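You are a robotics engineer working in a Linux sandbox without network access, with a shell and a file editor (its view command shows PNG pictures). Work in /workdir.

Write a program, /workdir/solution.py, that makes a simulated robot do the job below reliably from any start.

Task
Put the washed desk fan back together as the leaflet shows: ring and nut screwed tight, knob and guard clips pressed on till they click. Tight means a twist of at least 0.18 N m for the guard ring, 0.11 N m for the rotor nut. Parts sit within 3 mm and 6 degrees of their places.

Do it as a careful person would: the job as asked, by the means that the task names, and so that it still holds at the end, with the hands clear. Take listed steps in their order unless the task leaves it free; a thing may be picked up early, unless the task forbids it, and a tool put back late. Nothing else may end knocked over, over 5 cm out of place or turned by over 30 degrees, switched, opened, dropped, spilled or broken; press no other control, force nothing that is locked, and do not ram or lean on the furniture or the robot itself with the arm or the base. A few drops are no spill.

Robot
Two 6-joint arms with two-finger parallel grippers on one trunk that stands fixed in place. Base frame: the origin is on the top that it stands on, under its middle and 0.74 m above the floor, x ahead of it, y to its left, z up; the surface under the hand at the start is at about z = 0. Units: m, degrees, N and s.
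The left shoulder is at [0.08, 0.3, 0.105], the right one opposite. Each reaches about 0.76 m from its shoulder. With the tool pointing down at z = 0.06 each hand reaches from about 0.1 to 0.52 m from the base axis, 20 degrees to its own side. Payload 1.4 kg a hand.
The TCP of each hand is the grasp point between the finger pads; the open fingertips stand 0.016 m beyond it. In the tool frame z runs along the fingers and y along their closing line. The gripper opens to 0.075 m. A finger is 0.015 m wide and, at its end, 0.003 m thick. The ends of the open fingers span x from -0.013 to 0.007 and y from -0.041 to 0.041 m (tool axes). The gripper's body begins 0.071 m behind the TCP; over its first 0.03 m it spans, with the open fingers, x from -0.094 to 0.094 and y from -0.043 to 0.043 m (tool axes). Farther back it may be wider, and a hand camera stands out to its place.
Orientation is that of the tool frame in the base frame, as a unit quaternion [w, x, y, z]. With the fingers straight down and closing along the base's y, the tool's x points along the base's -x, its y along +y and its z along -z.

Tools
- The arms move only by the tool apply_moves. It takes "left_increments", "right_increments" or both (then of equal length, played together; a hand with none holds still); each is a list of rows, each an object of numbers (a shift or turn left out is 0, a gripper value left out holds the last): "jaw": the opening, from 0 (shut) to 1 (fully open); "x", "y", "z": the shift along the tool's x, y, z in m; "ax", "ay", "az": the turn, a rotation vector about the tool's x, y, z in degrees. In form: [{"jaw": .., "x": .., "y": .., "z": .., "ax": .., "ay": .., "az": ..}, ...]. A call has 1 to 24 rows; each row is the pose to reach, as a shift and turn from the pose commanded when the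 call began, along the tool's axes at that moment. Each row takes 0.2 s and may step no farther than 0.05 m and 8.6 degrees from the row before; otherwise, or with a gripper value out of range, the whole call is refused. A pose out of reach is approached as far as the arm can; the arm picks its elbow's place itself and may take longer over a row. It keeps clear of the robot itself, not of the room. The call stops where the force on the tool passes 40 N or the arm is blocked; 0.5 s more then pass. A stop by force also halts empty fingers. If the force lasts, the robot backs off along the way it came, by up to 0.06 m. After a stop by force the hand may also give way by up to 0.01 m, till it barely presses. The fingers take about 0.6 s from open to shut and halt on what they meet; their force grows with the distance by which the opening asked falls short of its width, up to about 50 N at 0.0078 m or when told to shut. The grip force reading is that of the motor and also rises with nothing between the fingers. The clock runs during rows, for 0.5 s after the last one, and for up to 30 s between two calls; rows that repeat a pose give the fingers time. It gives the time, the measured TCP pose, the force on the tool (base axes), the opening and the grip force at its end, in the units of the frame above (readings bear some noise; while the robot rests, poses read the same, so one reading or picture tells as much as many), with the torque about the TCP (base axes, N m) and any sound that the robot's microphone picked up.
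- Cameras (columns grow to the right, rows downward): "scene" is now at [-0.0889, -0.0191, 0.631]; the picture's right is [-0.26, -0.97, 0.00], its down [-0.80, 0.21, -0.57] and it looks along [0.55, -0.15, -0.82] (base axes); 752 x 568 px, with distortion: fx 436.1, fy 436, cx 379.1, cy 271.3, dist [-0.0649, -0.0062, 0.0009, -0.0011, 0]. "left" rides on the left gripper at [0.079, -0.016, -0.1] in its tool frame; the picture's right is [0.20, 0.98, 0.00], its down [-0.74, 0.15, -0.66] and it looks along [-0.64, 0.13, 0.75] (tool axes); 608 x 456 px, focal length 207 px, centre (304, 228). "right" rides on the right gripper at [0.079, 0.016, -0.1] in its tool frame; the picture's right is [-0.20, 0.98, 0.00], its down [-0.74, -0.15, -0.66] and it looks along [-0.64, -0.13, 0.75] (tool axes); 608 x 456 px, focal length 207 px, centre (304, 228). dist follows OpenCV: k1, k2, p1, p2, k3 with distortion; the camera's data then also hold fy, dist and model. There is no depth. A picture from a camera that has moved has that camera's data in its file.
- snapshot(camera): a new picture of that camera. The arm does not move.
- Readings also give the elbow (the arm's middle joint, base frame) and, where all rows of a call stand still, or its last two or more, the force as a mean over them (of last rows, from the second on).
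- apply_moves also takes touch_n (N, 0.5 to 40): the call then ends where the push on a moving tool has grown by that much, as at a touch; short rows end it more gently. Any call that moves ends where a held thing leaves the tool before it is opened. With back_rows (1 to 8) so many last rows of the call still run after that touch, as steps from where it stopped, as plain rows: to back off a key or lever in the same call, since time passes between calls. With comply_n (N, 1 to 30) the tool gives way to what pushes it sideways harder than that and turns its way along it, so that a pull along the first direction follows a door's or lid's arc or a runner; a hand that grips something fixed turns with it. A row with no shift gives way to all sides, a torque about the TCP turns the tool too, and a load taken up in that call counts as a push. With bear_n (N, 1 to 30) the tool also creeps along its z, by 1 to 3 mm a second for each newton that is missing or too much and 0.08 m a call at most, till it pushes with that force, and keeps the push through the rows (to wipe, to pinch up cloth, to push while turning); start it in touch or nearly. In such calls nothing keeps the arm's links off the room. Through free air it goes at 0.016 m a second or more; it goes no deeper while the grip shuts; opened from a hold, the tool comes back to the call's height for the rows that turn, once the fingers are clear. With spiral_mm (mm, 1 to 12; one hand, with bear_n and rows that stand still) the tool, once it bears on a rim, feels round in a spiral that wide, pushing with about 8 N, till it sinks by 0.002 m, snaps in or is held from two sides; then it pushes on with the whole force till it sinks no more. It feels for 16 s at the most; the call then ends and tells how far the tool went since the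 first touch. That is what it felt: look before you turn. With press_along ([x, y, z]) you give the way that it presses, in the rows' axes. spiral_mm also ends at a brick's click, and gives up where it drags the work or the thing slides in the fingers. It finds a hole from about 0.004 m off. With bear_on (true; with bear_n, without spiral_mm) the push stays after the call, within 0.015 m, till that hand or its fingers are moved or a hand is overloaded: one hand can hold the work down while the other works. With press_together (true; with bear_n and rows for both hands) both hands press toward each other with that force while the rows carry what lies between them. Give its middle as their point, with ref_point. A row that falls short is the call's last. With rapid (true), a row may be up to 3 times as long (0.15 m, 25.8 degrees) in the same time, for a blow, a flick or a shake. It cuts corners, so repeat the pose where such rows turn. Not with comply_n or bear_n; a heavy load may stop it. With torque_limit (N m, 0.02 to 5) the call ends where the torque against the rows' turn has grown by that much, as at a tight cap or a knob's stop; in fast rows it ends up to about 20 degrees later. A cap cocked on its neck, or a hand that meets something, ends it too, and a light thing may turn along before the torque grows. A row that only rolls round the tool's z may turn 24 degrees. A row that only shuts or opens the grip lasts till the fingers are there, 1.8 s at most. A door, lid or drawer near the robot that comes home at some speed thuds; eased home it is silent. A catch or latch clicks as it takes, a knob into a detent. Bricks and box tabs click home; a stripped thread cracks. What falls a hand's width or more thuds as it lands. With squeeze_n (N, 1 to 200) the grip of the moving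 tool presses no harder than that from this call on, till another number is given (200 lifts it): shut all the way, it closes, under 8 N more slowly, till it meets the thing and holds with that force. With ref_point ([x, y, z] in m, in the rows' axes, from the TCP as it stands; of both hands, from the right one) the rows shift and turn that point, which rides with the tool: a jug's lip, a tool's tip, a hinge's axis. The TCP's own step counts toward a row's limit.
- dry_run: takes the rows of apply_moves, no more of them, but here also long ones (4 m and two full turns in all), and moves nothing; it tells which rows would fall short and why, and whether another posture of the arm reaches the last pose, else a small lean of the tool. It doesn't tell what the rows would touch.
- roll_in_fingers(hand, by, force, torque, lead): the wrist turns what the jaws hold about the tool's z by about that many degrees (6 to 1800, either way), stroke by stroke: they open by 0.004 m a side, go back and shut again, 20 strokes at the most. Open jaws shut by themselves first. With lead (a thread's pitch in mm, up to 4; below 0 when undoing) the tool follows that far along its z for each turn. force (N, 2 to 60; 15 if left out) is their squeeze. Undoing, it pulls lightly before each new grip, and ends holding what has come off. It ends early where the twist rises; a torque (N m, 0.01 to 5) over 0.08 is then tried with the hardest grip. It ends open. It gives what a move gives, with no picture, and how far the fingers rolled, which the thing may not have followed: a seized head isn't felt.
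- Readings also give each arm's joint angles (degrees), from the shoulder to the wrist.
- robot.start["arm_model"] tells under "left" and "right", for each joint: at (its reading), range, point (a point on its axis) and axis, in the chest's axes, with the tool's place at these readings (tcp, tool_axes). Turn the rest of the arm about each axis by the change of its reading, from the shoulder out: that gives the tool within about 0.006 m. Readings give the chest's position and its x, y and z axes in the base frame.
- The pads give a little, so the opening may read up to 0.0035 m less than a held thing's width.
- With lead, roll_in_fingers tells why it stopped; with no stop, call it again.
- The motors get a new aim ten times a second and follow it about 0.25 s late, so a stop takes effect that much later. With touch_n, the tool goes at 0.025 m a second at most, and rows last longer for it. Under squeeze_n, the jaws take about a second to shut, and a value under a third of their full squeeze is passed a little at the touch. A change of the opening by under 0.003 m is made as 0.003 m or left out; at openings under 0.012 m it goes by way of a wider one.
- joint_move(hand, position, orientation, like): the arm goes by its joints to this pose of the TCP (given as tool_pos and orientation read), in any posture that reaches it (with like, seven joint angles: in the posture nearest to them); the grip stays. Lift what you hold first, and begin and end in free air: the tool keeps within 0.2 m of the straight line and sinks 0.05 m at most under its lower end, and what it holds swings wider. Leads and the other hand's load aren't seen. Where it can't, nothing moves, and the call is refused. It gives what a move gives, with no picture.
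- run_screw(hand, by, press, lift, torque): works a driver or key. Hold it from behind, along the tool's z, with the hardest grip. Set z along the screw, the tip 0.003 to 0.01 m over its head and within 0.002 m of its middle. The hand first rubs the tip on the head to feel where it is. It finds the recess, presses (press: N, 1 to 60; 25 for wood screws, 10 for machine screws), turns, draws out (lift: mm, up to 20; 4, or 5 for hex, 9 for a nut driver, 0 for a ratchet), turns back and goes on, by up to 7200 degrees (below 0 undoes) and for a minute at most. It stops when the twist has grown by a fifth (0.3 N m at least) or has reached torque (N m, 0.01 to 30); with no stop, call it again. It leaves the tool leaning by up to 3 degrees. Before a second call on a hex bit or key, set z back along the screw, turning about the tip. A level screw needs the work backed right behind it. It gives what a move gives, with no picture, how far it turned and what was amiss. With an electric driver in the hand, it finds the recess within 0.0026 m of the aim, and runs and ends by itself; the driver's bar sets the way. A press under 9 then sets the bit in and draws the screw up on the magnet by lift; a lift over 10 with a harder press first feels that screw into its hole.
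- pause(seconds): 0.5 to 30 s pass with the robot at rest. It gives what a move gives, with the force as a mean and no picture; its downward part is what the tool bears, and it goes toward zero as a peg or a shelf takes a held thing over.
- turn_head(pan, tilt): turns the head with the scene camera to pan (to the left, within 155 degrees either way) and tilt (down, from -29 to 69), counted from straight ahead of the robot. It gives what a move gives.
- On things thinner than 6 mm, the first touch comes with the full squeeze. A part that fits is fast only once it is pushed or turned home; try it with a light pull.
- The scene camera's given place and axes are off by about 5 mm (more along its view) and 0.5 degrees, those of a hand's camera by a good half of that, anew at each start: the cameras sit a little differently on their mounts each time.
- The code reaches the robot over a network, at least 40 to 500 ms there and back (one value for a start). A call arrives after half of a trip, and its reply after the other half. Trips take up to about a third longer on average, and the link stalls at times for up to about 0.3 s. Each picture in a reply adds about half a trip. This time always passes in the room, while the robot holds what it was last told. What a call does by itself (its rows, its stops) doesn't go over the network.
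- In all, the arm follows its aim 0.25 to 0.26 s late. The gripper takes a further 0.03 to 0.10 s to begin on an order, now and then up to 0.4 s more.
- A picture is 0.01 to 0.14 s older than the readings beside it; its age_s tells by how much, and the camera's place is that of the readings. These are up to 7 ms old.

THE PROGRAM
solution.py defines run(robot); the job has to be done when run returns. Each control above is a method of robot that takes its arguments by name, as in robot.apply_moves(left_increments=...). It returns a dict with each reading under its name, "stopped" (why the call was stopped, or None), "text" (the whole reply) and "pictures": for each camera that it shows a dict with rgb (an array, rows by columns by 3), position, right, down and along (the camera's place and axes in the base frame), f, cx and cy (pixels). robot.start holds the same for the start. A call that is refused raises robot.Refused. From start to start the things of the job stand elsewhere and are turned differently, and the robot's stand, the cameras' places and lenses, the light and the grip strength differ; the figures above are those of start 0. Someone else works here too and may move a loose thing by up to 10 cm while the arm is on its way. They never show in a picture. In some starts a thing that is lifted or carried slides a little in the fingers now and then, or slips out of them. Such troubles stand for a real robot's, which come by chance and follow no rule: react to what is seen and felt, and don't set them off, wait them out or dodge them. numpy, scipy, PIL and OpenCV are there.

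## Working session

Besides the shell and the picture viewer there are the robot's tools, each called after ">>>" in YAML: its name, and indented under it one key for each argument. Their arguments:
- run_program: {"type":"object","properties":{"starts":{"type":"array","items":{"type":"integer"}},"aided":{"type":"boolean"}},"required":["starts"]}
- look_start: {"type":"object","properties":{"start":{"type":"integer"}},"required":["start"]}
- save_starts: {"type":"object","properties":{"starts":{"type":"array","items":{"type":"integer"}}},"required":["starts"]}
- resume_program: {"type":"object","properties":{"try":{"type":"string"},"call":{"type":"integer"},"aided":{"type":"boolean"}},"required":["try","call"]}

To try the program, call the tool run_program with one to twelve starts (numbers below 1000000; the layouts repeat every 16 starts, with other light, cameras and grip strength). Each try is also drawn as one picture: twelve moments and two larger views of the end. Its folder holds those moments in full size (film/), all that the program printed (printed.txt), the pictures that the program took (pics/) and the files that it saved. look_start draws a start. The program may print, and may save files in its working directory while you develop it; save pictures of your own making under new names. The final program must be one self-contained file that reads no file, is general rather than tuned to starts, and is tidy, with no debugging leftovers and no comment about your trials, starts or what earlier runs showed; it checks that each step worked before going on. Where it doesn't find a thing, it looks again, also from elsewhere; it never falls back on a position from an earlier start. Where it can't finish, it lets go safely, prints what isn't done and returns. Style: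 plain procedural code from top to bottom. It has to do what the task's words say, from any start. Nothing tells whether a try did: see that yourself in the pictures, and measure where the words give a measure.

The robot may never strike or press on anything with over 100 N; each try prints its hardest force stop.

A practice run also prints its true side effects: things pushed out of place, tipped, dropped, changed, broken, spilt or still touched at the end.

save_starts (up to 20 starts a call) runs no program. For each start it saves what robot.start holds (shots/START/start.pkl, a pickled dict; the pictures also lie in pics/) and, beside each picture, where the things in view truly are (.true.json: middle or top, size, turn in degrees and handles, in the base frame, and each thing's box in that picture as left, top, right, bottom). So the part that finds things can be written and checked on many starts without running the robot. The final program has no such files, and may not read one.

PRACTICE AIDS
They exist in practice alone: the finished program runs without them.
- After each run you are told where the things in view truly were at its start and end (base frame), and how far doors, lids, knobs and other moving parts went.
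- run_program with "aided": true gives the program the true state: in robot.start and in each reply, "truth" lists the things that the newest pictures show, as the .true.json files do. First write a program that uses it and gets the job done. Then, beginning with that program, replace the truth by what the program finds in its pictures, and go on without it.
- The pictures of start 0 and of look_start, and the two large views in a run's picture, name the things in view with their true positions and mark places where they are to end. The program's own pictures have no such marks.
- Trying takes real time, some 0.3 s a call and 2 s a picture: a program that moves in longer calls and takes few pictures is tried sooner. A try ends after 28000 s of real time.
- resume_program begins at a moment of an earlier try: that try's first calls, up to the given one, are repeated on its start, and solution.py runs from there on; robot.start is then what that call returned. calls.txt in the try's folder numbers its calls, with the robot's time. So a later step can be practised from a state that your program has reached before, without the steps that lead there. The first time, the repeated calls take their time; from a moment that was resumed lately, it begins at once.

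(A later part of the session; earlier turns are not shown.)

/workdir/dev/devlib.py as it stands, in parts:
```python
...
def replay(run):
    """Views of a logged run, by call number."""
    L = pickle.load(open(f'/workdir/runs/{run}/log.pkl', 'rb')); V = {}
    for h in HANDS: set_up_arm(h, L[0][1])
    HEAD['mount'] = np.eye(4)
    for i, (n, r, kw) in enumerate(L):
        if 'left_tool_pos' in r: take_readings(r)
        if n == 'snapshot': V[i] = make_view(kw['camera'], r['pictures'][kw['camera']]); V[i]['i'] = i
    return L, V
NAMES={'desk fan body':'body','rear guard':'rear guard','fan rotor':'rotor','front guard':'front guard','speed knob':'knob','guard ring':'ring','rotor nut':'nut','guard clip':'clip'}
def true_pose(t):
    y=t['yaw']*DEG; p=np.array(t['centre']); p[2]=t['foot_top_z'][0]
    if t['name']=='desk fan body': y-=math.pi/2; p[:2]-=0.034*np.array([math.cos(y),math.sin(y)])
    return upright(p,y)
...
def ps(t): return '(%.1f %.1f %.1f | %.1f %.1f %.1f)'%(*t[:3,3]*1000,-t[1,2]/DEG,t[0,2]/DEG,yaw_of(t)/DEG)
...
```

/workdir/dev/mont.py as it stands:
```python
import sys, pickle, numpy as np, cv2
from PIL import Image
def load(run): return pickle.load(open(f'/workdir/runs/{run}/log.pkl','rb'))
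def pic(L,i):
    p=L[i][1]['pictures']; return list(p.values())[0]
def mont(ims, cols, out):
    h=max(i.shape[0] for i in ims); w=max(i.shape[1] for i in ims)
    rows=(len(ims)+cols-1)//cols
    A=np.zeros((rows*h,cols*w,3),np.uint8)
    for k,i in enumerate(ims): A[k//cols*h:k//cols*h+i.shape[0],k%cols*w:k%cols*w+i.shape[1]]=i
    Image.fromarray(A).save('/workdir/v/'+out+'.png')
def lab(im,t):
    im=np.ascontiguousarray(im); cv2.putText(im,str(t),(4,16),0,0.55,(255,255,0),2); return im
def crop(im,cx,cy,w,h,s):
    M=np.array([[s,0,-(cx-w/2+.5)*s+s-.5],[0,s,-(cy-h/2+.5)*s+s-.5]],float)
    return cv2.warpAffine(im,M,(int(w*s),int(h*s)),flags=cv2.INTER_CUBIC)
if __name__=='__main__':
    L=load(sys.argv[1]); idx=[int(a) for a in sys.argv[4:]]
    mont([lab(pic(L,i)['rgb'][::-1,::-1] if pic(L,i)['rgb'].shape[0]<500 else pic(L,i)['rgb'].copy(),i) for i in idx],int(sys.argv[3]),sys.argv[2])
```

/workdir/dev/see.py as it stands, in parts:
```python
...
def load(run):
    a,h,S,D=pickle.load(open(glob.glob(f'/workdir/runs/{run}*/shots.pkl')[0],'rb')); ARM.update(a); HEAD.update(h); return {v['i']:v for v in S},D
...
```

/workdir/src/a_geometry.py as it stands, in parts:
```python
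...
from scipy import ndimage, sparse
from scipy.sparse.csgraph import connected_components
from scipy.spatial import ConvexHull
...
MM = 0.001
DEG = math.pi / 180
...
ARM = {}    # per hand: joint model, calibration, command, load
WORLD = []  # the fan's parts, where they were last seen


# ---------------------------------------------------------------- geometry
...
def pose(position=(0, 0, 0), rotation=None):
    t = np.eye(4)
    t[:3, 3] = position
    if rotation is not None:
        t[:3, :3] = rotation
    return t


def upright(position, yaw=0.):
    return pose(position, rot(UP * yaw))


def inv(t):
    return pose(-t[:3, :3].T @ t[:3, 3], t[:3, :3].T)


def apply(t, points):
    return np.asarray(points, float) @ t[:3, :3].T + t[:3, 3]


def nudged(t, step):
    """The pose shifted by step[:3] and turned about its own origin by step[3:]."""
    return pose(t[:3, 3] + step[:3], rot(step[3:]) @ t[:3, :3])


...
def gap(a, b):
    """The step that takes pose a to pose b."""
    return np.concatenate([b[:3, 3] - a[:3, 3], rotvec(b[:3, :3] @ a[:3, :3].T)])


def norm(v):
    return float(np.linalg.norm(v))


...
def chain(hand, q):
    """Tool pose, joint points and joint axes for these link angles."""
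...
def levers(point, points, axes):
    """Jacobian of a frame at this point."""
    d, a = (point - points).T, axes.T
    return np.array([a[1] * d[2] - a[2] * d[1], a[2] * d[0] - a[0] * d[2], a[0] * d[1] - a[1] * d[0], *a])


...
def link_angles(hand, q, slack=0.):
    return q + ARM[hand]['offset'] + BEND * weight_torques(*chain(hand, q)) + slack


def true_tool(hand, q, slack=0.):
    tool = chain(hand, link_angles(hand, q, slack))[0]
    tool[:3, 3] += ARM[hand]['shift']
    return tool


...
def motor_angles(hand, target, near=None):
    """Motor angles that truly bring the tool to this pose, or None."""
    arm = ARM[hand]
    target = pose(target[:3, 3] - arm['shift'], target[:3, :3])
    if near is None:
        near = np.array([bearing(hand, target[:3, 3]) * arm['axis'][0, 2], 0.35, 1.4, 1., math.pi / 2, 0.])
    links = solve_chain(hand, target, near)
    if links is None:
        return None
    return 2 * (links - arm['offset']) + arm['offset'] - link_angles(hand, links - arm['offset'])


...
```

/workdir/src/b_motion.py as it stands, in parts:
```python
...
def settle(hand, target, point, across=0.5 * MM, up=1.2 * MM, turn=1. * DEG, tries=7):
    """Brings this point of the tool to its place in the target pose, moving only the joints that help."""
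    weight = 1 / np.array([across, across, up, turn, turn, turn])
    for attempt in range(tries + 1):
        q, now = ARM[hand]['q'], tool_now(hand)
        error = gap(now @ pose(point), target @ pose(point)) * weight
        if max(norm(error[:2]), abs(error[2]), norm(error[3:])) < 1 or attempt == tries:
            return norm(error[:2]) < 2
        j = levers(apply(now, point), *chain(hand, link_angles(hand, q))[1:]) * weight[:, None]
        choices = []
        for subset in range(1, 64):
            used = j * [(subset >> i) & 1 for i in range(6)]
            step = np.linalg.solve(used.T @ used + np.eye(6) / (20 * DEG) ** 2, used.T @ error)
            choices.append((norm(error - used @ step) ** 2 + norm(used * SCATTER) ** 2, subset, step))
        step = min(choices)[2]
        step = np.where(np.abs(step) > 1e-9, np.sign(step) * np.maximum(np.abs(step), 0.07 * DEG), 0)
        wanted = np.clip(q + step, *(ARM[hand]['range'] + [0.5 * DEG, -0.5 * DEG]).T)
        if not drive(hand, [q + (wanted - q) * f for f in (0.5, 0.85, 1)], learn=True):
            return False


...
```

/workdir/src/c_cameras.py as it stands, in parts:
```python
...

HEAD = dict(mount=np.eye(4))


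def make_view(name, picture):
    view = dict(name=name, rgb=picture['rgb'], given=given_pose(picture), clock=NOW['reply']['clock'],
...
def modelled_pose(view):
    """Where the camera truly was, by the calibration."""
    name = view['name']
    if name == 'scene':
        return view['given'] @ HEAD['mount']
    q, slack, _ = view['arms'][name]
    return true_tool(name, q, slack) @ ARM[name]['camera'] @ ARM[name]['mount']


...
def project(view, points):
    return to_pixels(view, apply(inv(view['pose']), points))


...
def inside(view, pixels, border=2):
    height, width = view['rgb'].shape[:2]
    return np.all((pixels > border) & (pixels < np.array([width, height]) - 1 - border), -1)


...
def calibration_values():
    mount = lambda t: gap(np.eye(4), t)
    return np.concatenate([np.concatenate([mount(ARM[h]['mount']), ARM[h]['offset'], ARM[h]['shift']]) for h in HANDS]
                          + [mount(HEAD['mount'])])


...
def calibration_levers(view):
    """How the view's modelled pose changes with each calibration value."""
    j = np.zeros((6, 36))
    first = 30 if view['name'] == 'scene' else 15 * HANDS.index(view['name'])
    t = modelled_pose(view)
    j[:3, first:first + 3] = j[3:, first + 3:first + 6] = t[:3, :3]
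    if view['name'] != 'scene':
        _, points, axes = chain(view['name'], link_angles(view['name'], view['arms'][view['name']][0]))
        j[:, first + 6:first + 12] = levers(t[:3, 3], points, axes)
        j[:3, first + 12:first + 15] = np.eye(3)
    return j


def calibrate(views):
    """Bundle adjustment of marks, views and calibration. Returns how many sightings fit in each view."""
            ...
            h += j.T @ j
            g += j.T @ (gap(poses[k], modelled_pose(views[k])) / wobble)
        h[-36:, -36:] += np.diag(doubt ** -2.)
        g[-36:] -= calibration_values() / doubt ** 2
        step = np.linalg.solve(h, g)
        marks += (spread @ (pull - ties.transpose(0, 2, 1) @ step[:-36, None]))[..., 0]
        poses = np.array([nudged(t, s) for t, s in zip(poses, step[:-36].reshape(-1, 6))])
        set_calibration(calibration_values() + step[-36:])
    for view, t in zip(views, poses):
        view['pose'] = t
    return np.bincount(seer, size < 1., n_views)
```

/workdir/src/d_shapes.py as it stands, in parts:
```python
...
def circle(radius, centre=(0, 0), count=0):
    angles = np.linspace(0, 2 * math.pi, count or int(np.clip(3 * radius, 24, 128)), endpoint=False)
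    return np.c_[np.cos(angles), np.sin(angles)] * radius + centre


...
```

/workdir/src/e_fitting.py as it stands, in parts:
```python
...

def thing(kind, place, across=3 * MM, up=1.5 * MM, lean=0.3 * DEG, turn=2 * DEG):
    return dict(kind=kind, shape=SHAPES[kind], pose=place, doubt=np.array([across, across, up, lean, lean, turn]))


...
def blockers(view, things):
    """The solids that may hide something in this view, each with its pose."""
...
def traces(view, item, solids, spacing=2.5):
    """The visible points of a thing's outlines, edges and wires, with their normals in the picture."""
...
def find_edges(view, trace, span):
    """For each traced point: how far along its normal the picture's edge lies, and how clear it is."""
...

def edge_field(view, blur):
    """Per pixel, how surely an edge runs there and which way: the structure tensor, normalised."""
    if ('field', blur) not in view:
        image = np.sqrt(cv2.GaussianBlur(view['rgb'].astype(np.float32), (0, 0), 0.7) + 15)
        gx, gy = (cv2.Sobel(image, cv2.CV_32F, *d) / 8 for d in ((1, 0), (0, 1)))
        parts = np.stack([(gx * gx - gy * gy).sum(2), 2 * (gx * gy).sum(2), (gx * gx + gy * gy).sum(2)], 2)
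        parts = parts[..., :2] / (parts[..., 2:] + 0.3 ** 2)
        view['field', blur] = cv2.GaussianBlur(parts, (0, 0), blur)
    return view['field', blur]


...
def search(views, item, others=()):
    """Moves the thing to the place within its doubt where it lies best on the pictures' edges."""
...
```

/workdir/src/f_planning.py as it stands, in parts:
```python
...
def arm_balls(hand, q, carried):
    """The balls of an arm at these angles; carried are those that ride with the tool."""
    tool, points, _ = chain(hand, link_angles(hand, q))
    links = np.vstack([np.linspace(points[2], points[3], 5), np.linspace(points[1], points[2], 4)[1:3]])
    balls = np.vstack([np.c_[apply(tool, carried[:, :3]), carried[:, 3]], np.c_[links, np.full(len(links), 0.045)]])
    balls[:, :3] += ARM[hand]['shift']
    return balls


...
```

View /workdir/v/a.png

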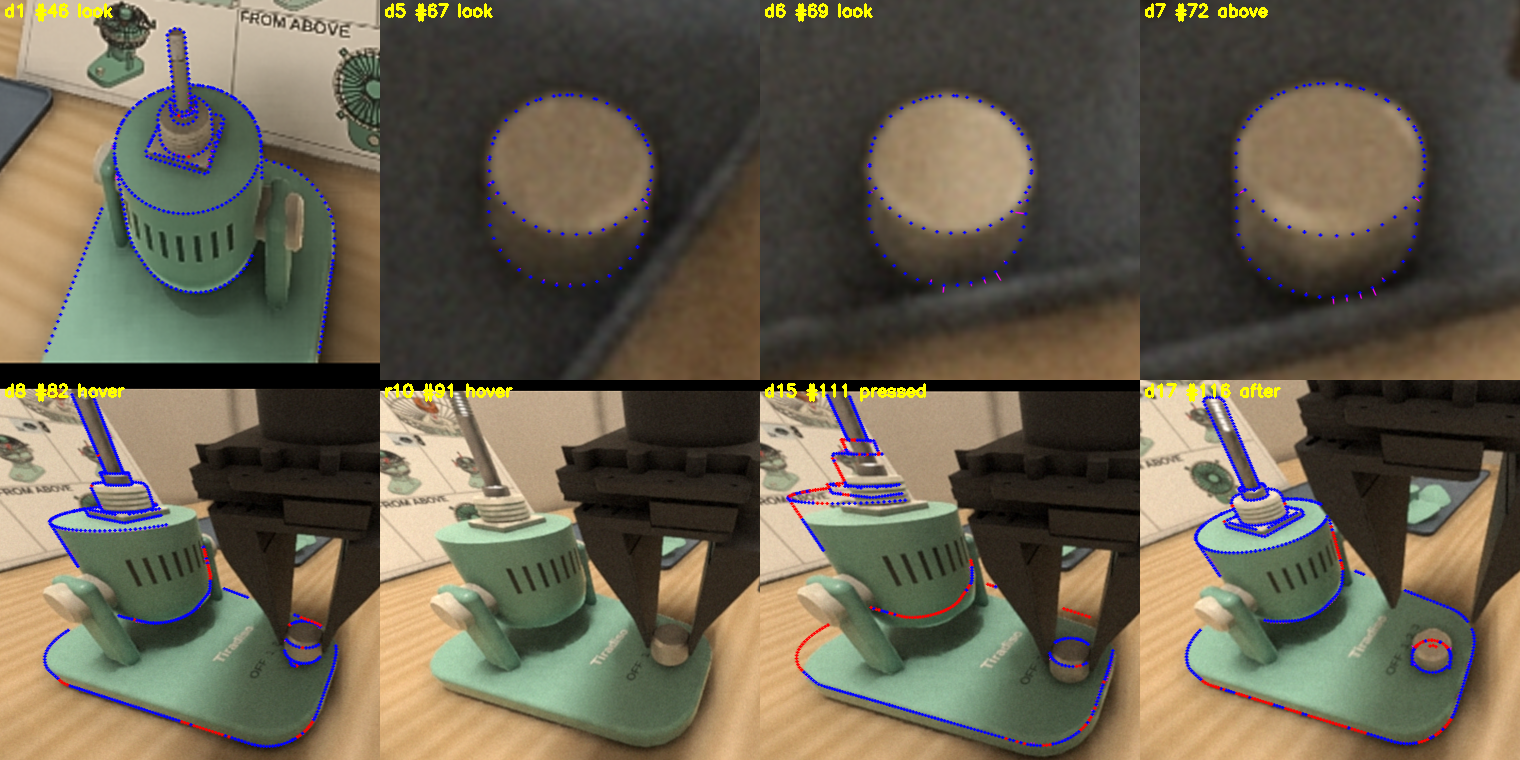

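```bash
cd /workdir; cat > dev/t1.py <<'E'
import sys; sys.path.insert(0,'/workdir/dev')
from see import *
S,D=load('014')
print(calibration_values()[:30].reshape(2,15)*np.array([1e3]*3+[1/DEG]*9+[1e3]*3))
def viewerr(i,kind,P):
    t=thing(kind,P,1e-6,1e-6,1e-7,1e-7); v=S[i]
    w=fit([v],[t],spans=(6,4,3,2.2,1.5,1,0.7),sway=(5*MM,1*DEG))[0]
    c=apply(P,[0,0,.08]); seen=apply(v['pose']@inv(w['pose']),c)
    print(i,v['name'],'apparent-true',(seen-c)*1e3,'rot',-gap(v['pose'],w['pose'])[3:]/DEG,'f%.2f'%t['fits'])
print({i:v['name'] for i,v in S.items()})
for i in (44,46): viewerr(i,'body',upright((.456,-.052,0),math.pi))
for i in S:
    if i>56 and S[i]['name']!='scene' and i not in (67,69,72): viewerr(i,'body',upright((.2509,-.0136,0),-176*DEG))
P=np.array([.245,.217,.013])
obs=[]
for i in (67,69,72):
    t=thing('knob',upright((.2406,.2191,.0104)),5*MM,5*MM); fit([S[i]],[t],sway=(1e-6,1e-7)); c=apply(t['pose'],[0,0,.008]); e=S[i]['pose'][:3,3]
    d=(c-e)/norm(c-e); print(i,ps(t['pose']),'ray miss',((c-P)-d*((c-P)@d))*1e3,'depth',(c-P)@d*1e3); obs.append((e,d))
A=sum(np.eye(3)-np.outer(d,d) for e,d in obs); print(np.linalg.solve(A,sum((np.eye(3)-np.outer(d,d))@e for e,d in obs))*1e3)
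E
python dev/t1.py
```

```text
[[ 1.29  1.7  -0.17 -0.02 -0.05 -0.07 -0.49  0.09  0.2   2.07 -0.02 -0.4   8.3  -0.23  5.16]
 [ 0.05 -2.94  0.96 -0.11  0.14  0.14  0.88  0.17 -0.31 -2.15  2.85  5.09 -7.06  0.01  5.26]]
{44: 'right', 46: 'right', 49: 'right', 60: 'right', 62: 'right', 67: 'left', 69: 'left', 72: 'left', 82: 'left', 83: 'right', 91: 'left', 92: 'right', 100: 'left', 101: 'left', 102: 'right', 111: 'left', 112: 'right', 116: 'left', 117: 'right'}
44 right apparent-true [ 0.52  1.79 -5.44] rot [0.13 0.89 0.81] f0.92
46 right apparent-true [ 0.63  1.13 -5.14] rot [0.07 0.6  0.25] f0.92
60 right apparent-true [1.3  0.51 2.14] rot [-0.04  0.92  0.39] f0.89
62 right apparent-true [1.17 0.49 1.2 ] rot [ 0.06  0.7  -0.32] f0.83
82 left apparent-true [2.56 1.34 2.74] rot [ 0.34  1.49 -0.31] f0.67
83 right apparent-true [ 0. -0. -0.] rot [-0. -0. -0.] f0.00
91 left apparent-true [2.56 0.89 3.09] rot [ 0.5   1.75 -0.42] f0.72
92 right apparent-true [ 0. -0.  0.] rot [-0. -0. -0.] f0.00
100 left apparent-true [1.5  1.66 3.06] rot [-0.23  0.6  -0.02] f0.63
101 left apparent-true [2.58 1.19 2.97] rot [ 0.4   1.5  -0.31] f0.69
102 right apparent-true [ 0. -0.  0.] rot [-0. -0. -0.] f0.00
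111 left apparent-true [-2.81  2.52  0.39] rot [-0.97  0.45 -0.38] f0.43
112 right apparent-true [ 0. -0.  0.] rot [-0. -0. -0.] f0.00
116 left apparent-true [-0.28  1.44  3.44] rot [-0.39  0.72 -0.09] f0.66
117 right apparent-true [ 0. -0.  0.] rot [-0. -0. -0.] f0.00
67 (240.6 219.5 10.8 | -0.0 -0.0 0.1) ray miss [-2.15 -1.04 -0.18] depth -7.290745599818553
69 (240.4 219.0 10.8 | -0.0 -0.0 -0.0) ray miss [-0.4   0.68 -0.41] depth -7.613121656189235
72 (240.4 219.6 10.8 | -0.0 -0.0 -0.0) ray miss [-0.21  0.95 -0.4 ] depth -7.736644716836519
[240.95 219.06  17.98]
```

```bash
cd /workdir; ls -la runs/*/log.pkl | awk '{print $5,$9}'; cat dev/t_cal.py; cat dev/errfit.py | head -45
```

```text
6328929 runs/003_start3/log.pkl
28683682 runs/004_start3/log.pkl
64729465 runs/005_start19/log.pkl
64729538 runs/005_start3/log.pkl
64729727 runs/005_start35/log.pkl
3077334 runs/006_start3/log.pkl
3028975 runs/007_start3/log.pkl
3014588 runs/008_start3/log.pkl
63158833 runs/009_start15/log.pkl
3315240 runs/010_start15/log.pkl
3315928 runs/010_start4/log.pkl
310559 runs/011_start3/log.pkl
89532 runs/012_start3/log.pkl
84721 runs/013_start3/log.pkl
304425 runs/014_start3/log.pkl
from devlib import *
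import pickle
SV,X,pin=pickle.load(open('/workdir/v/ba.pkl','rb'))
for run in ('005_start3','005_start35'):
    L,V=replay(run); ks=sorted(V)
    ref={v['i']:pose(v['Tt'],v['Rt']) for v in SV if v['run']==run and v['nin']>100}
    for name,sel in (('all',ks[::2]),('8a',ks[0:8]+ks[36:44]+ks[-1:]),('8b',ks[10:18]+ks[46:54]+ks[-1:]),('6+2',ks[18:24]+ks[27:29]+ks[54:60]+ks[63:65]+ks[-1:])):
        set_calibration(np.zeros(36))
        vs=[dict(V[k]) for k in sel]; t=time.time(); n=calibrate(vs); c=calibration_values()
        print(run,name,'%.1fs'%(time.time()-t),n.astype(int)[::3])
        for v in c[:30].reshape(2,15): print('   ',v[:3]*1e3,v[3:12]/DEG,v[12:]*1e3)
        print('   head',c[30:33]*1e3,c[33:]/DEG)
        T=[(h,true_tool(h,motor_angles(h,pose(around(h,s*.6,.38,z),hand_axes(s*.6,.3))))) for h,s in (('left',-1),('right',1)) for z in (.02,.15)]
        if name=='all': Q=[(h,motor_angles(h,t),t) for h,t in T]
        else: print('   tool diff',[np.round(gap(t,true_tool(h,q))[:3]*1e3,1) for h,q,t in Q])
from sfm import *
from scipy.optimize import least_squares
V,X,pin=pickle.load(open('/workdir/v/ba.pkl','rb'))
V=[v for v in V if v['h']!='scene' and v['nin']>120]
Ls={r:load(r) for r in set(v['run'] for v in V)}
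keys=sorted(set((v['run'],v['h']) for v in V))
def grav(k,q):
    p,R,P,A=k.fk(q,True)
    ms=[(1.2,(P[1]+P[2])/2,1),(0.9,(P[2]+P[3])/2,2),(0.45,P[4],3),(0.4,P[5],4),(0.6,p+R@[-0.035,0,-0.095],5)]
    return np.array([sum(m*A[j]@np.cross(c-P[j],[0,0,-9.8]) for m,c,l in ms if l>=j) for j in range(6)])
for v in V:
    h=v['h']; k=kin(h); v['q']=np.array(v['st'][h+'_joint angles'])[J]
    v['p0']=np.array(v['st'][h+'_tool_pos']); v['q'],_=k.ik(v['p0'],qR(v['st'][h+'_orientation']),v['q']) if 0 else (v['q'],0)
    _,v['R0'],v['J']=k.jac(v['q']); v['g']=grav(k,v['q'])
    L=Ls[v['run']]; prev=[r for n,r,kw in L[:v['i']-1] if 'left_tool_pos' in r][-1]
    v['dir']=np.sign(v['q']-np.array(prev[h+'_joint angles'])[J])
    v['k']=keys.index((v['run'],h))
def fit(name,feat,sig,verbose=False):
    nf=len(sig); npar=6+nf; N=7+len(keys)*npar; A=[];b=[]
    sk=lambda v: np.array([[0,-v[2],v[1]],[v[2],0,-v[0]],[-v[1],v[0],0]])
    for v in V:
        Jc=v['J'].copy(); Jc[:3]-=sk(v['t']-v['p0'])@Jc[3:]
        a=np.zeros((6,N)); c=v['t']-[0.3,0,0.2]
        a[:3,:3]=np.eye(3); a[:3,3:6]=-sk(c); a[3:,3:6]=np.eye(3); a[:3,6]=c
        o=7+v['k']*npar
        a[:3,o:o+3]=v['R0']; a[3:,o+3:o+6]=v['R0']; a[:,o+6:o+npar]=Jc@feat(v)
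        A.append(a); b.append(np.r_[v['Tt']-v['t'],Rot.from_matrix(v['Rt']@v['R'].T).as_rotvec()])
    A=np.array(A); b=np.array(b); w=np.array([1/.0004]*3+[1/.0015]*3)
    s=np.r_[[.02]*7,np.tile(np.r_[[.002]*3,[.004]*3,sig],len(keys))]
    Aw=(A*w[:,None]).reshape(-1,N); H=Aw.T@Aw+np.diag(1/s**2); x=np.linalg.solve(H,Aw.T@(b*w).ravel())
    r=b-A@x; print(name,'rms mm',r[:,:3].std(0)*1e3,'deg',np.degrees(r[:,3:].std(0)))
    if verbose:
        print('glob',x[:7]); 
        for i,k in enumerate(keys):
            y=x[7+i*npar:7+(i+1)*npar]; print(k,'cam',y[:3]*1e3,np.degrees(y[3:6]),'\n    ',np.degrees(y[6:]))
    return x,r
np.set_printoptions(precision=2)
I=np.eye(6)
x,r=fit('off',lambda v:I,[.05]*6,True)
x,r=fit('off+grav',lambda v:np.c_[I,np.diag(v['g'])],[.05]*6+[.01]*6,True)
x,r=fit('off+grav+dir',lambda v:np.c_[I,np.diag(v['g']),np.diag(v['dir'])],[.05]*6+[.01]*12,True)
x,r=fit('off+grav+q',lambda v:np.c_[I,np.diag(v['g']),np.diag(np.radians(v['q']-[0,0,90,60,90,0]))],[.05]*6+[.01]*6+[.03]*6,False)
x,r=fit('off+grav+sign',lambda v:np.c_[I,np.diag(v['g']),np.diag(np.sign(v['g']))],[.05]*6+[.01]*12,False)
```

```bash
cd /workdir; sed -i 's/^    for view, t in zip(views, poses):/    NOW["marks"] = marks, spread\n    for view, t in zip(views, poses):/' src/c_cameras.py; cat > dev/t2.py <<'E'
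import sys; sys.path.insert(0,'/workdir/dev')
from see import *
ims=[]
for run,sel in (('009_start15',None),('005_start3',1),('005_start35',1),('005_start19',1)):
    L,V=replay(run); ks=sorted(V)
    ks=[k for k in ks if k<=42] if sel is None else ks[::2]
    vs=[V[k] for k in ks]; n=calibrate(vs); M,S=NOW['marks']; sz=np.sqrt(S[:,2,2])
    c=calibration_values()
    print(run,len(M),c[:30].reshape(2,15)[:,6:]*np.array([1/DEG]*6+[1e3]*3),c[30:]*np.array([1e3]*3+[1/DEG]*3))
    im=np.full((500,700,3),255,np.uint8)
    k=(abs(M[:,2])<0.025)&(sz<0.002)
    for p,s in zip(M[k],sz[k]):
        col=cv2.applyColorMap(np.uint8([[np.clip(128+p[2]*1e4,0,255)]]),cv2.COLORMAP_JET)[0,0][::-1]
        cv2.circle(im,(int(350-p[1]*500),int(450-p[0]*500)),3 if s<0.001 else 2,tuple(map(int,col)),-1)
    print(k.sum(),np.histogram(M[k,2]*1e3,np.arange(-12,16,1.))[0]); ims.append(mont.lab(im,run))
mont.mont(ims,2,'a')
E
python dev/t2.py
```

```text
009_start15 852 [[  0.04  -0.29  -0.05  -3.46  -0.06  -1.71 -13.1    0.54   0.1 ]
 [ -0.52   0.09  -0.65  -2.45  -1.62   0.92 -12.65  -1.2   -0.83]] [ 1.23 -3.78 -7.23 -0.1  -0.1   0.  ]
19 [0 0 0 0 0 0 0 0 0 0 0 0 0 1 0 0 0 0 1 0 1 2 0 0 0 0 3]
005_start3 1696 [[ -0.39   0.17  -0.11   2.29   0.01  -0.4    4.21  -0.47  -0.72]
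 [  0.98   0.2   -0.44  -2.04   2.87   5.22 -11.28   0.45   0.38]] [-0.01 -4.51 -1.31 -0.43 -0.06 -0.33]
18 [0 0 0 0 0 0 0 0 0 0 0 0 0 0 1 0 0 0 0 0 0 3 2 0 0 0 1]
005_start35 1458 [[ -0.77   0.11   0.21   2.    -0.    -0.64   1.47   1.02  -0.69]
 [  1.35   0.21  -0.15  -2.31   2.84   5.43 -10.43   1.09   0.84]] [ 3.25 -1.47  3.63 -0.38  0.27 -0.43]
24 [0 0 0 0 0 0 0 0 0 0 0 0 0 3 0 3 0 0 0 2 3 0 1 0 0 2 1]
005_start19 1153 [[-0.4   0.11  0.2   2.04 -0.07 -0.42  6.71 -0.04 -0.65]
 [ 0.93  0.15 -0.26 -2.19  2.82  5.54 -8.45  0.63  0.63]] [ 0.91 -0.66  0.27 -0.1   0.05 -0.38]
12 [0 0 0 0 0 0 0 0 0 0 0 0 0 1 0 1 2 3 0 1 0 0 0 0 0 0 0]
```

View /workdir/v/a.png

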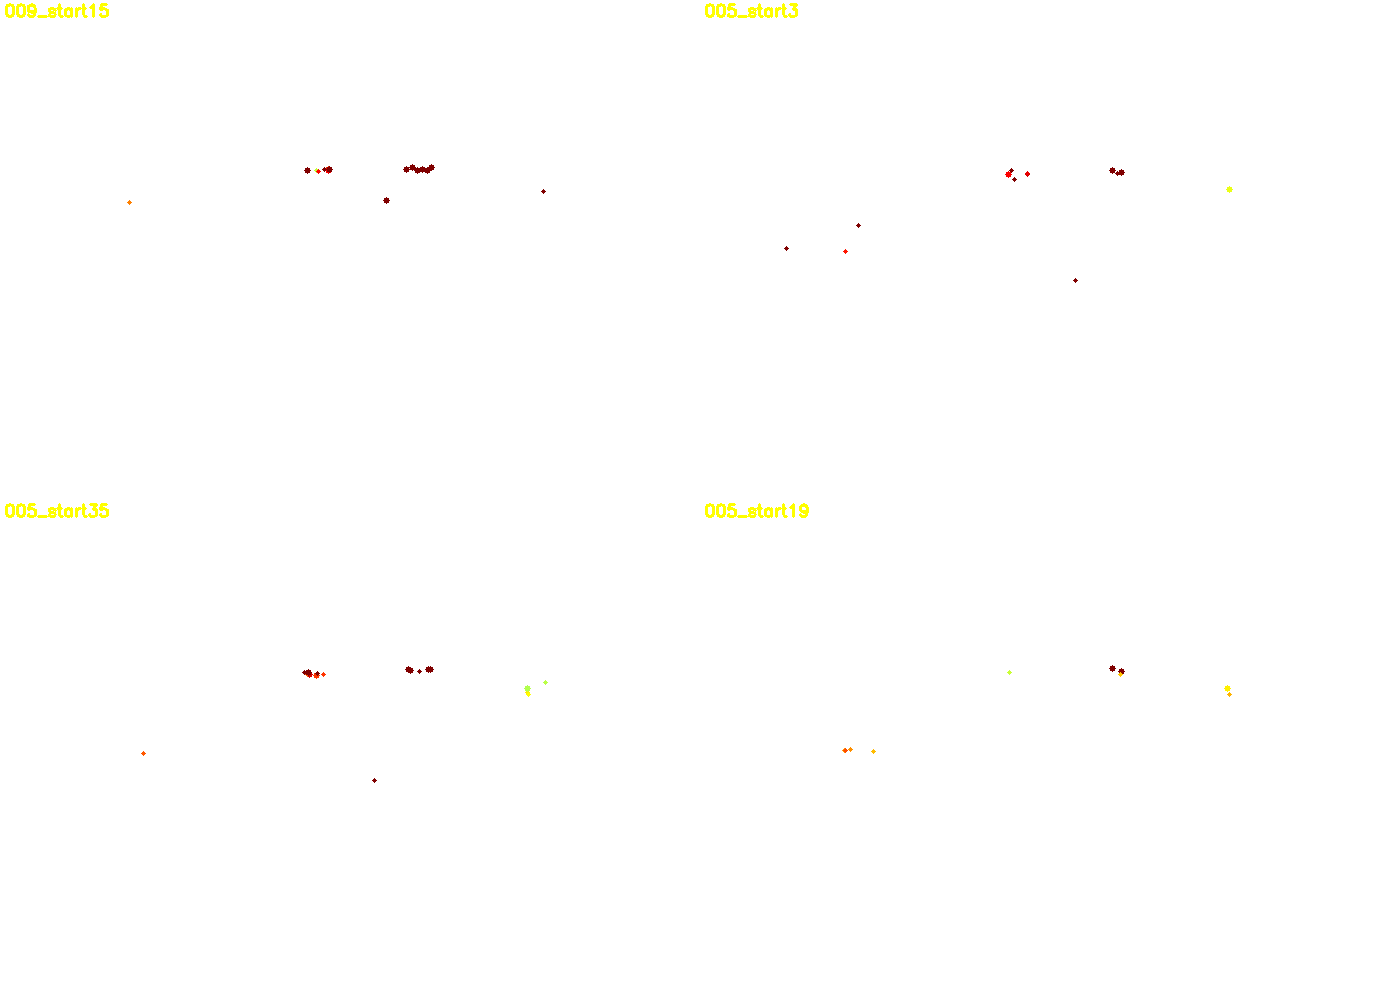

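```bash
cd /workdir; cat > dev/t3.py <<'E'
import sys; sys.path.insert(0,'/workdir/dev')
from see import *
for run in ('009_start15','005_start3','005_start35'):
    L,V=replay(run); ks=sorted(V)
    cs=[k for k in ks if k<=42] if run[2]=='9' else ks[::2]
    calibrate([V[k] for k in cs]); print(run)
    T={}
    for n,r,kw in L:
        for t in r.get('truth',[]):
            if t['name'] in NAMES and NAMES[t['name']] in ('body','rear guard','front guard','rotor'): T[NAMES[t['name']]]=t
    for kind,t in T.items():
        P=true_pose(t); out=[]
        for k in ks:
            v=dict(V[k]); v['pose']=modelled_pose(v)
            if v['name']=='scene': continue
            c=apply(P,[0,0,0.03]); d=norm(c-v['pose'][:3,3])
            if d>0.36 or not inside(v,project(v,c),30) or apply(inv(v['pose']),c)[2]<0.05: continue
            it=thing(kind,P,5*MM,5*MM,1.5*DEG,3*DEG); search([v],it); fit([v],[it],sway=(1e-6,1e-7))
            if it['fits']>0.7 and it['seen']>150: out.append((v['name']=='left',*(gap(P,it['pose'])*([1e3]*3+[1/DEG]*3)),d))
        out=np.array(out)
        for s in (1,0):
            if len(out) and (out[:,0]==s).any(): o=out[out[:,0]==s][:,1:]; print('  ',kind,P[:2,3],'LR'[1-s],len(o),'mean',o.mean(0),'sd',o.std(0)[:6])
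E
python dev/t3.py
```

```text
009_start15
   body [ 0.39 -0.08] L 4 mean [-0.28  0.71 -3.09 -0.01  0.35 -0.15  0.32] sd [0.62 0.64 0.32 0.01 0.09 0.11]
   body [ 0.39 -0.08] R 5 mean [-0.61  1.92 -3.96  0.17  0.29  0.11  0.31] sd [0.75 0.63 0.66 0.13 0.16 0.23]
   rear guard [0.36 0.38] L 6 mean [-0.52  1.5  -2.71  0.11  0.45 -0.31  0.27] sd [0.33 0.3  0.34 0.1  0.07 0.04]
   rotor [ 0.29 -0.3 ] L 1 mean [ 0.73 -0.11 -2.92 -0.56  0.47  1.18  0.35] sd [0. 0. 0. 0. 0. 0.]
   rotor [ 0.29 -0.3 ] R 5 mean [-1.41  0.83 -1.75  0.08  0.58  1.22  0.22] sd [0.96 0.52 0.72 0.11 0.06 0.09]
   front guard [ 0.44 -0.45] R 9 mean [-0.41  0.7  -5.27  0.1   0.48  0.1   0.26] sd [0.69 0.41 0.21 0.1  0.11 0.09]
005_start3
   body [ 0.46 -0.05] L 1 mean [-3.84  0.52 -6.14 -0.2   0.52  0.42  0.35] sd [0. 0. 0. 0. 0. 0.]
   body [ 0.46 -0.05] R 1 mean [-5.33  1.66 -4.87 -0.07  0.88 -0.08  0.32] sd [0. 0. 0. 0. 0. 0.]
   rear guard [0.38 0.38] L 3 mean [-7.39  1.79 -2.49  0.01  0.66  0.01  0.32] sd [0.47 0.88 0.12 0.1  0.16 0.07]
   rotor [ 0.3  -0.28] R 5 mean [-4.47  1.13 -1.65 -0.34  0.95  1.17  0.27] sd [0.6  0.67 0.65 0.1  0.2  0.43]
   front guard [ 0.45 -0.43] R 2 mean [-3.05  2.15 -3.7  -0.08  0.74  0.27  0.34] sd [0.01 0.15 0.03 0.04 0.   0.02]
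005_start35
   body [ 0.46 -0.05] L 1 mean [-4.69  4.87 -6.27 -0.13  0.64  0.95  0.34] sd [0. 0. 0. 0. 0. 0.]
   body [ 0.46 -0.05] R 1 mean [-6.03  5.19 -5.72 -0.09  0.89  0.92  0.32] sd [0. 0. 0. 0. 0. 0.]
   rear guard [0.38 0.38] L 5 mean [-11.     5.6   -3.65   0.17   0.8    0.42   0.33] sd [0.55 0.55 0.23 0.08 0.07 0.03]
   rotor [ 0.3  -0.28] R 6 mean [-3.4   2.43 -3.   -0.35  0.91  1.56  0.26] sd [1.38 0.93 0.77 0.09 0.14 0.31]
   front guard [ 0.45 -0.43] R 2 mean [-1.17  4.96 -4.62 -0.12  0.71  0.56  0.34] sd [0.   0.35 0.1  0.   0.02 0.06]
```

```bash
cd /workdir; sed -i '/NOW\["marks"\] = marks, spread/d' src/c_cameras.py; python - <<'E'
a=open('src/a_geometry.py').read()
a=a.replace("WORLD = []  # the fan's parts, where they were last seen\n","WORLD = []  # the fan's parts, where they were last seen\nSTAND = dict(pose=np.eye(4), head=np.eye(4))    # the robot's stand on the table; the head camera's mount\n")
a=a.replace("""    tool[:3, 3] += ARM[hand]['shift']
    return tool
""","""    return footing(hand) @ tool
""")
a=a.replace('''def true_tool(hand, q, slack=0.):''','''def footing(hand):
    return STAND['pose'] @ pose(ARM[hand]['shift'])


def true_tool(hand, q, slack=0.):''')
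a=a.replace("""    tool = chain(hand, link_angles(hand, q, slack))[0]
    return footing(hand) @ tool
""","""    return footing(hand) @ chain(hand, link_angles(hand, q, slack))[0]
""")
a=a.replace("target = pose(target[:3, 3] - arm['shift'], target[:3, :3])","target = inv(footing(hand)) @ target")
open('src/a_geometry.py','w').write(a)
c=open('src/c_cameras.py').read()
c=c.replace("HEAD = dict(mount=np.eye(4))\n\n\n","").replace("return view['given'] @ HEAD['mount']","return STAND['pose'] @ view['given'] @ STAND['head']").replace("HEAD['mount']","STAND['head']")
c=c.replace("levers(t[:3, 3], points, axes)","levers(t[:3, 3], apply(footing(view['name']), points), axes)")
open('src/c_cameras.py','w').write(c)
b=open('src/b_motion.py').read()
b=b.replace("j = levers(apply(now, point), *chain(hand, link_angles(hand, q))[1:]) * weight[:, None]","tool, points, axes = chain(hand, link_angles(hand, q))\n        j = levers(apply(tool, point), points, axes) * weight[:, None]")
open('src/b_motion.py','w').write(b)
f=open('src/f_planning.py').read()
f=f.replace("balls[:, :3] += ARM[hand]['shift']","balls[:, :3] = apply(footing(hand), balls[:, :3])")
open('src/f_planning.py','w').write(f)
e=open('src/e_fitting.py').read()
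i,j=e.index('def fit('),e.index('def edge_field')
e=e[:i]+'''def firmness(item):
    """The inverse of the covariance that the doubt stands for."""
    axes = np.kron(np.eye(2), item.get('axes', np.eye(3)))
    return axes @ np.diag(item['doubt'] ** -2.) @ axes.T


def fit(views, things, others=(), spans=(3, 2.2, 1.5, 1, 0.7), sways=None):
    """Refines the things' poses, and a little the views'. Each thing is told how well it fits and how sure it is.

    Bright things look a little larger than they are, so in each view each outline may swell or shrink."""
    views = [dict(view, doubt=np.repeat(sway, 3), axes=np.eye(3)) for view, sway in zip(views, sways or [STEADY] * len(views))]
    movers = list(things) + views
    first = [m['pose'] for m in movers]
    swell = np.zeros(len(things) * len(views))
    prior = block_diag(*map(firmness, movers), np.eye(len(swell)) / 0.4 ** 2)
    for span in spans:
        rows, misses, weights, owners = [np.zeros((0, len(prior)))], [[]], [[]], [[]]
        for v, view in enumerate(views):
            solids = blockers(view, list(things) + list(others))
            for k, item in enumerate(things):
                trace = traces(view, item, solids)
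                points = trace['points']
                if len(points) < 4:
                    continue
                pixels = round(np.clip(span * MM * np.median(trace['scale']), 2 + (span > 2), 12))
                offset, clarity = find_edges(view, trace, pixels)
                slope = np.stack([((project(view, points + e) - trace['pixels']) * trace['normals']).sum(1)
                                  for e in 1e-5 * np.eye(3)], 1) / 1e-5
                j = np.zeros((len(points), len(prior)))
                for m, sign in ((k, 1), (len(things) + v, -1)):
                    j[:, 6 * m:6 * m + 6] = sign * np.c_[slope, np.cross(points - movers[m]['pose'][:3, 3], slope)]
                outer = j[:, 6 * len(movers) + v * len(things) + k] = trace['own'] != 0
                rows, misses = rows + [j / pixels], misses + [(offset - outer * swell[v * len(things) + k]) / pixels]
                weights, owners = weights + [clarity], owners + [np.full(len(points), k)]
        j, miss, clarity, owner = (np.concatenate(a) for a in (rows, misses, weights, owners))
        drift = np.concatenate([gap(a, m['pose']) for a, m in zip(first, movers)] + [swell])
        step = np.zeros(len(prior))
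        for width in (0.6, 0.4, 0.3, 0.3):
            weight = 5 * clarity / (1 + ((miss - j @ step) / width) ** 2) ** 2
            spread = np.linalg.inv(j.T * weight @ j + prior)
            step = spread @ (j.T * weight @ miss - prior @ drift)
        for k, mover in enumerate(movers):
            mover['pose'] = nudged(mover['pose'], step[6 * k:6 * k + 6])
        swell += step[6 * len(movers):]
    hit = (np.abs(miss - j @ step) < 0.4) * np.minimum(1, 3 * clarity)
    for k, item in enumerate(things):
        item.update(fits=hit[owner == k].sum() / max(20, (owner == k).sum()), seen=int((owner == k).sum()),
                    spread=spread[6 * k:6 * k + 6, :6 * len(things)])
    return views


'''+e[j:]
e=e.replace("def thing(kind,","RIGID, STEADY, LOOSE = (1e-6, 1e-6), (0.4 * MM, 0.08 * DEG), (3 * MM, 0.5 * DEG)    # how far a view may sway\n\n\ndef thing(kind,")
open('src/e_fitting.py','w').write(e)
a=open('src/a_geometry.py').read()
a=a.replace("from scipy.sparse.csgraph","from scipy.linalg import block_diag\nfrom scipy.sparse.csgraph")
open('src/a_geometry.py','w').write(a)
for fn in ('dev/devlib.py','dev/see.py'):
    v=open(fn).read()
    v=v.replace("HEAD['mount'] = np.eye(4)","STAND.update(pose=np.eye(4),head=np.eye(4))").replace("HEAD","STAND")
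    open(fn,'w').write(v)
E
cat > dev/t3.py <<'E'
import sys; sys.path.insert(0,'/workdir/dev')
from see import *
for run in ('009_start15','005_start3','005_start35'):
    L,V=replay(run); ks=sorted(V)
    cs=[k for k in ks if k<=42] if run[2]=='9' else ks[::2]
    vs=[V[k] for k in cs]; n=calibrate(vs); print(run)
    T={}
    for _,r,kw in L:
        for t in r.get('truth',[]):
            if t['name'] in NAMES and NAMES[t['name']] in ('body','rear guard','front guard','rotor'): T[NAMES[t['name']]]=t
    for kind,t in T.items():
        P=true_pose(t); c=apply(P,[0,0,0.03]); t0=time.time()
        use=[v for v,k in zip(vs,n) if k>40 and inside(v,project(v,c),30) and apply(inv(v['pose']),c)[2]>0.05]
        use=sorted(use,key=lambda v:norm(c-v['pose'][:3,3])/v['f'][0])[:6]
        it=thing(kind,P,5*MM,5*MM,1.5*DEG,3*DEG); search(use[:3],it); fit(use,[it],sways=[(0.2*MM,0.03*DEG)]*len(use))
        print('  ',kind,P[:2,3],''.join(v['name'][0] for v in use),gap(P,it['pose'])*([1e3]*3+[1/DEG]*3),'%.2f'%it['fits'],np.sqrt(np.diag(it['spread']))*([1e3]*3+[1/DEG]*3),'%.1fs'%(time.time()-t0))
E
python dev/t3.py
```

```text
009_start15
   body [ 0.39 -0.08] sssrll [ 0.19  1.21 -3.65  0.03  0.01 -0.21] 0.86 [0.25 0.22 0.24 0.08 0.06 0.12] 0.6s
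   rear guard [0.36 0.38] lssrr [-0.14  1.61 -2.61  0.12  0.29 -0.27] 0.66 [0.22 0.28 0.25 0.06 0.06 0.05] 0.4s
   rotor [ 0.29 -0.3 ] rsssl [-0.1   1.26 -2.49 -0.36  0.08  1.25] 0.87 [0.25 0.35 0.44 0.17 0.16 0.13] 0.2s
   front guard [ 0.44 -0.45] rrrssl [ 0.8   0.42 -4.32 -0.    0.31 -0.01] 0.78 [0.21 0.21 0.22 0.06 0.06 0.05] 0.4s
005_start3
   body [ 0.46 -0.05] rllrrs [-5.33  2.05 -4.02 -0.    0.61  0.27] 0.87 [0.25 0.16 0.21 0.05 0.08 0.12] 0.4s
   rear guard [0.38 0.38] llllls [-7.32  1.77 -2.44  0.11  0.72  0.08] 0.75 [0.15 0.14 0.15 0.05 0.05 0.04] 0.4s
   rotor [ 0.3  -0.28] rsl [-5.07  2.72 -0.78 -0.26  0.63  1.39] 0.90 [0.44 0.61 0.5  0.25 0.27 0.22] 0.3s
   front guard [ 0.45 -0.43] rrrsrr [-3.18  2.04 -4.29 -0.02  0.72  0.24] 0.90 [0.18 0.18 0.19 0.06 0.06 0.05] 0.4s
005_start35
   body [ 0.46 -0.05] rlrlrl [-5.86  5.36 -5.32 -0.    0.71  0.75] 0.89 [0.21 0.15 0.18 0.05 0.07 0.13] 0.5s
   rear guard [0.38 0.38] lllsr [-10.46   5.    -3.95   0.08   0.73   0.43] 0.81 [0.16 0.17 0.18 0.07 0.08 0.04] 0.4s
   rotor [ 0.3  -0.28] sl [-3.83  4.45 -2.5  -0.54  0.73  1.8 ] 0.92 [0.47 0.67 0.61 0.33 0.35 0.29] 0.2s
   front guard [ 0.45 -0.43] rrrsll [-1.57  5.04 -5.22 -0.07  0.71  0.6 ] 0.87 [0.17 0.2  0.19 0.05 0.06 0.05] 0.4s
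```

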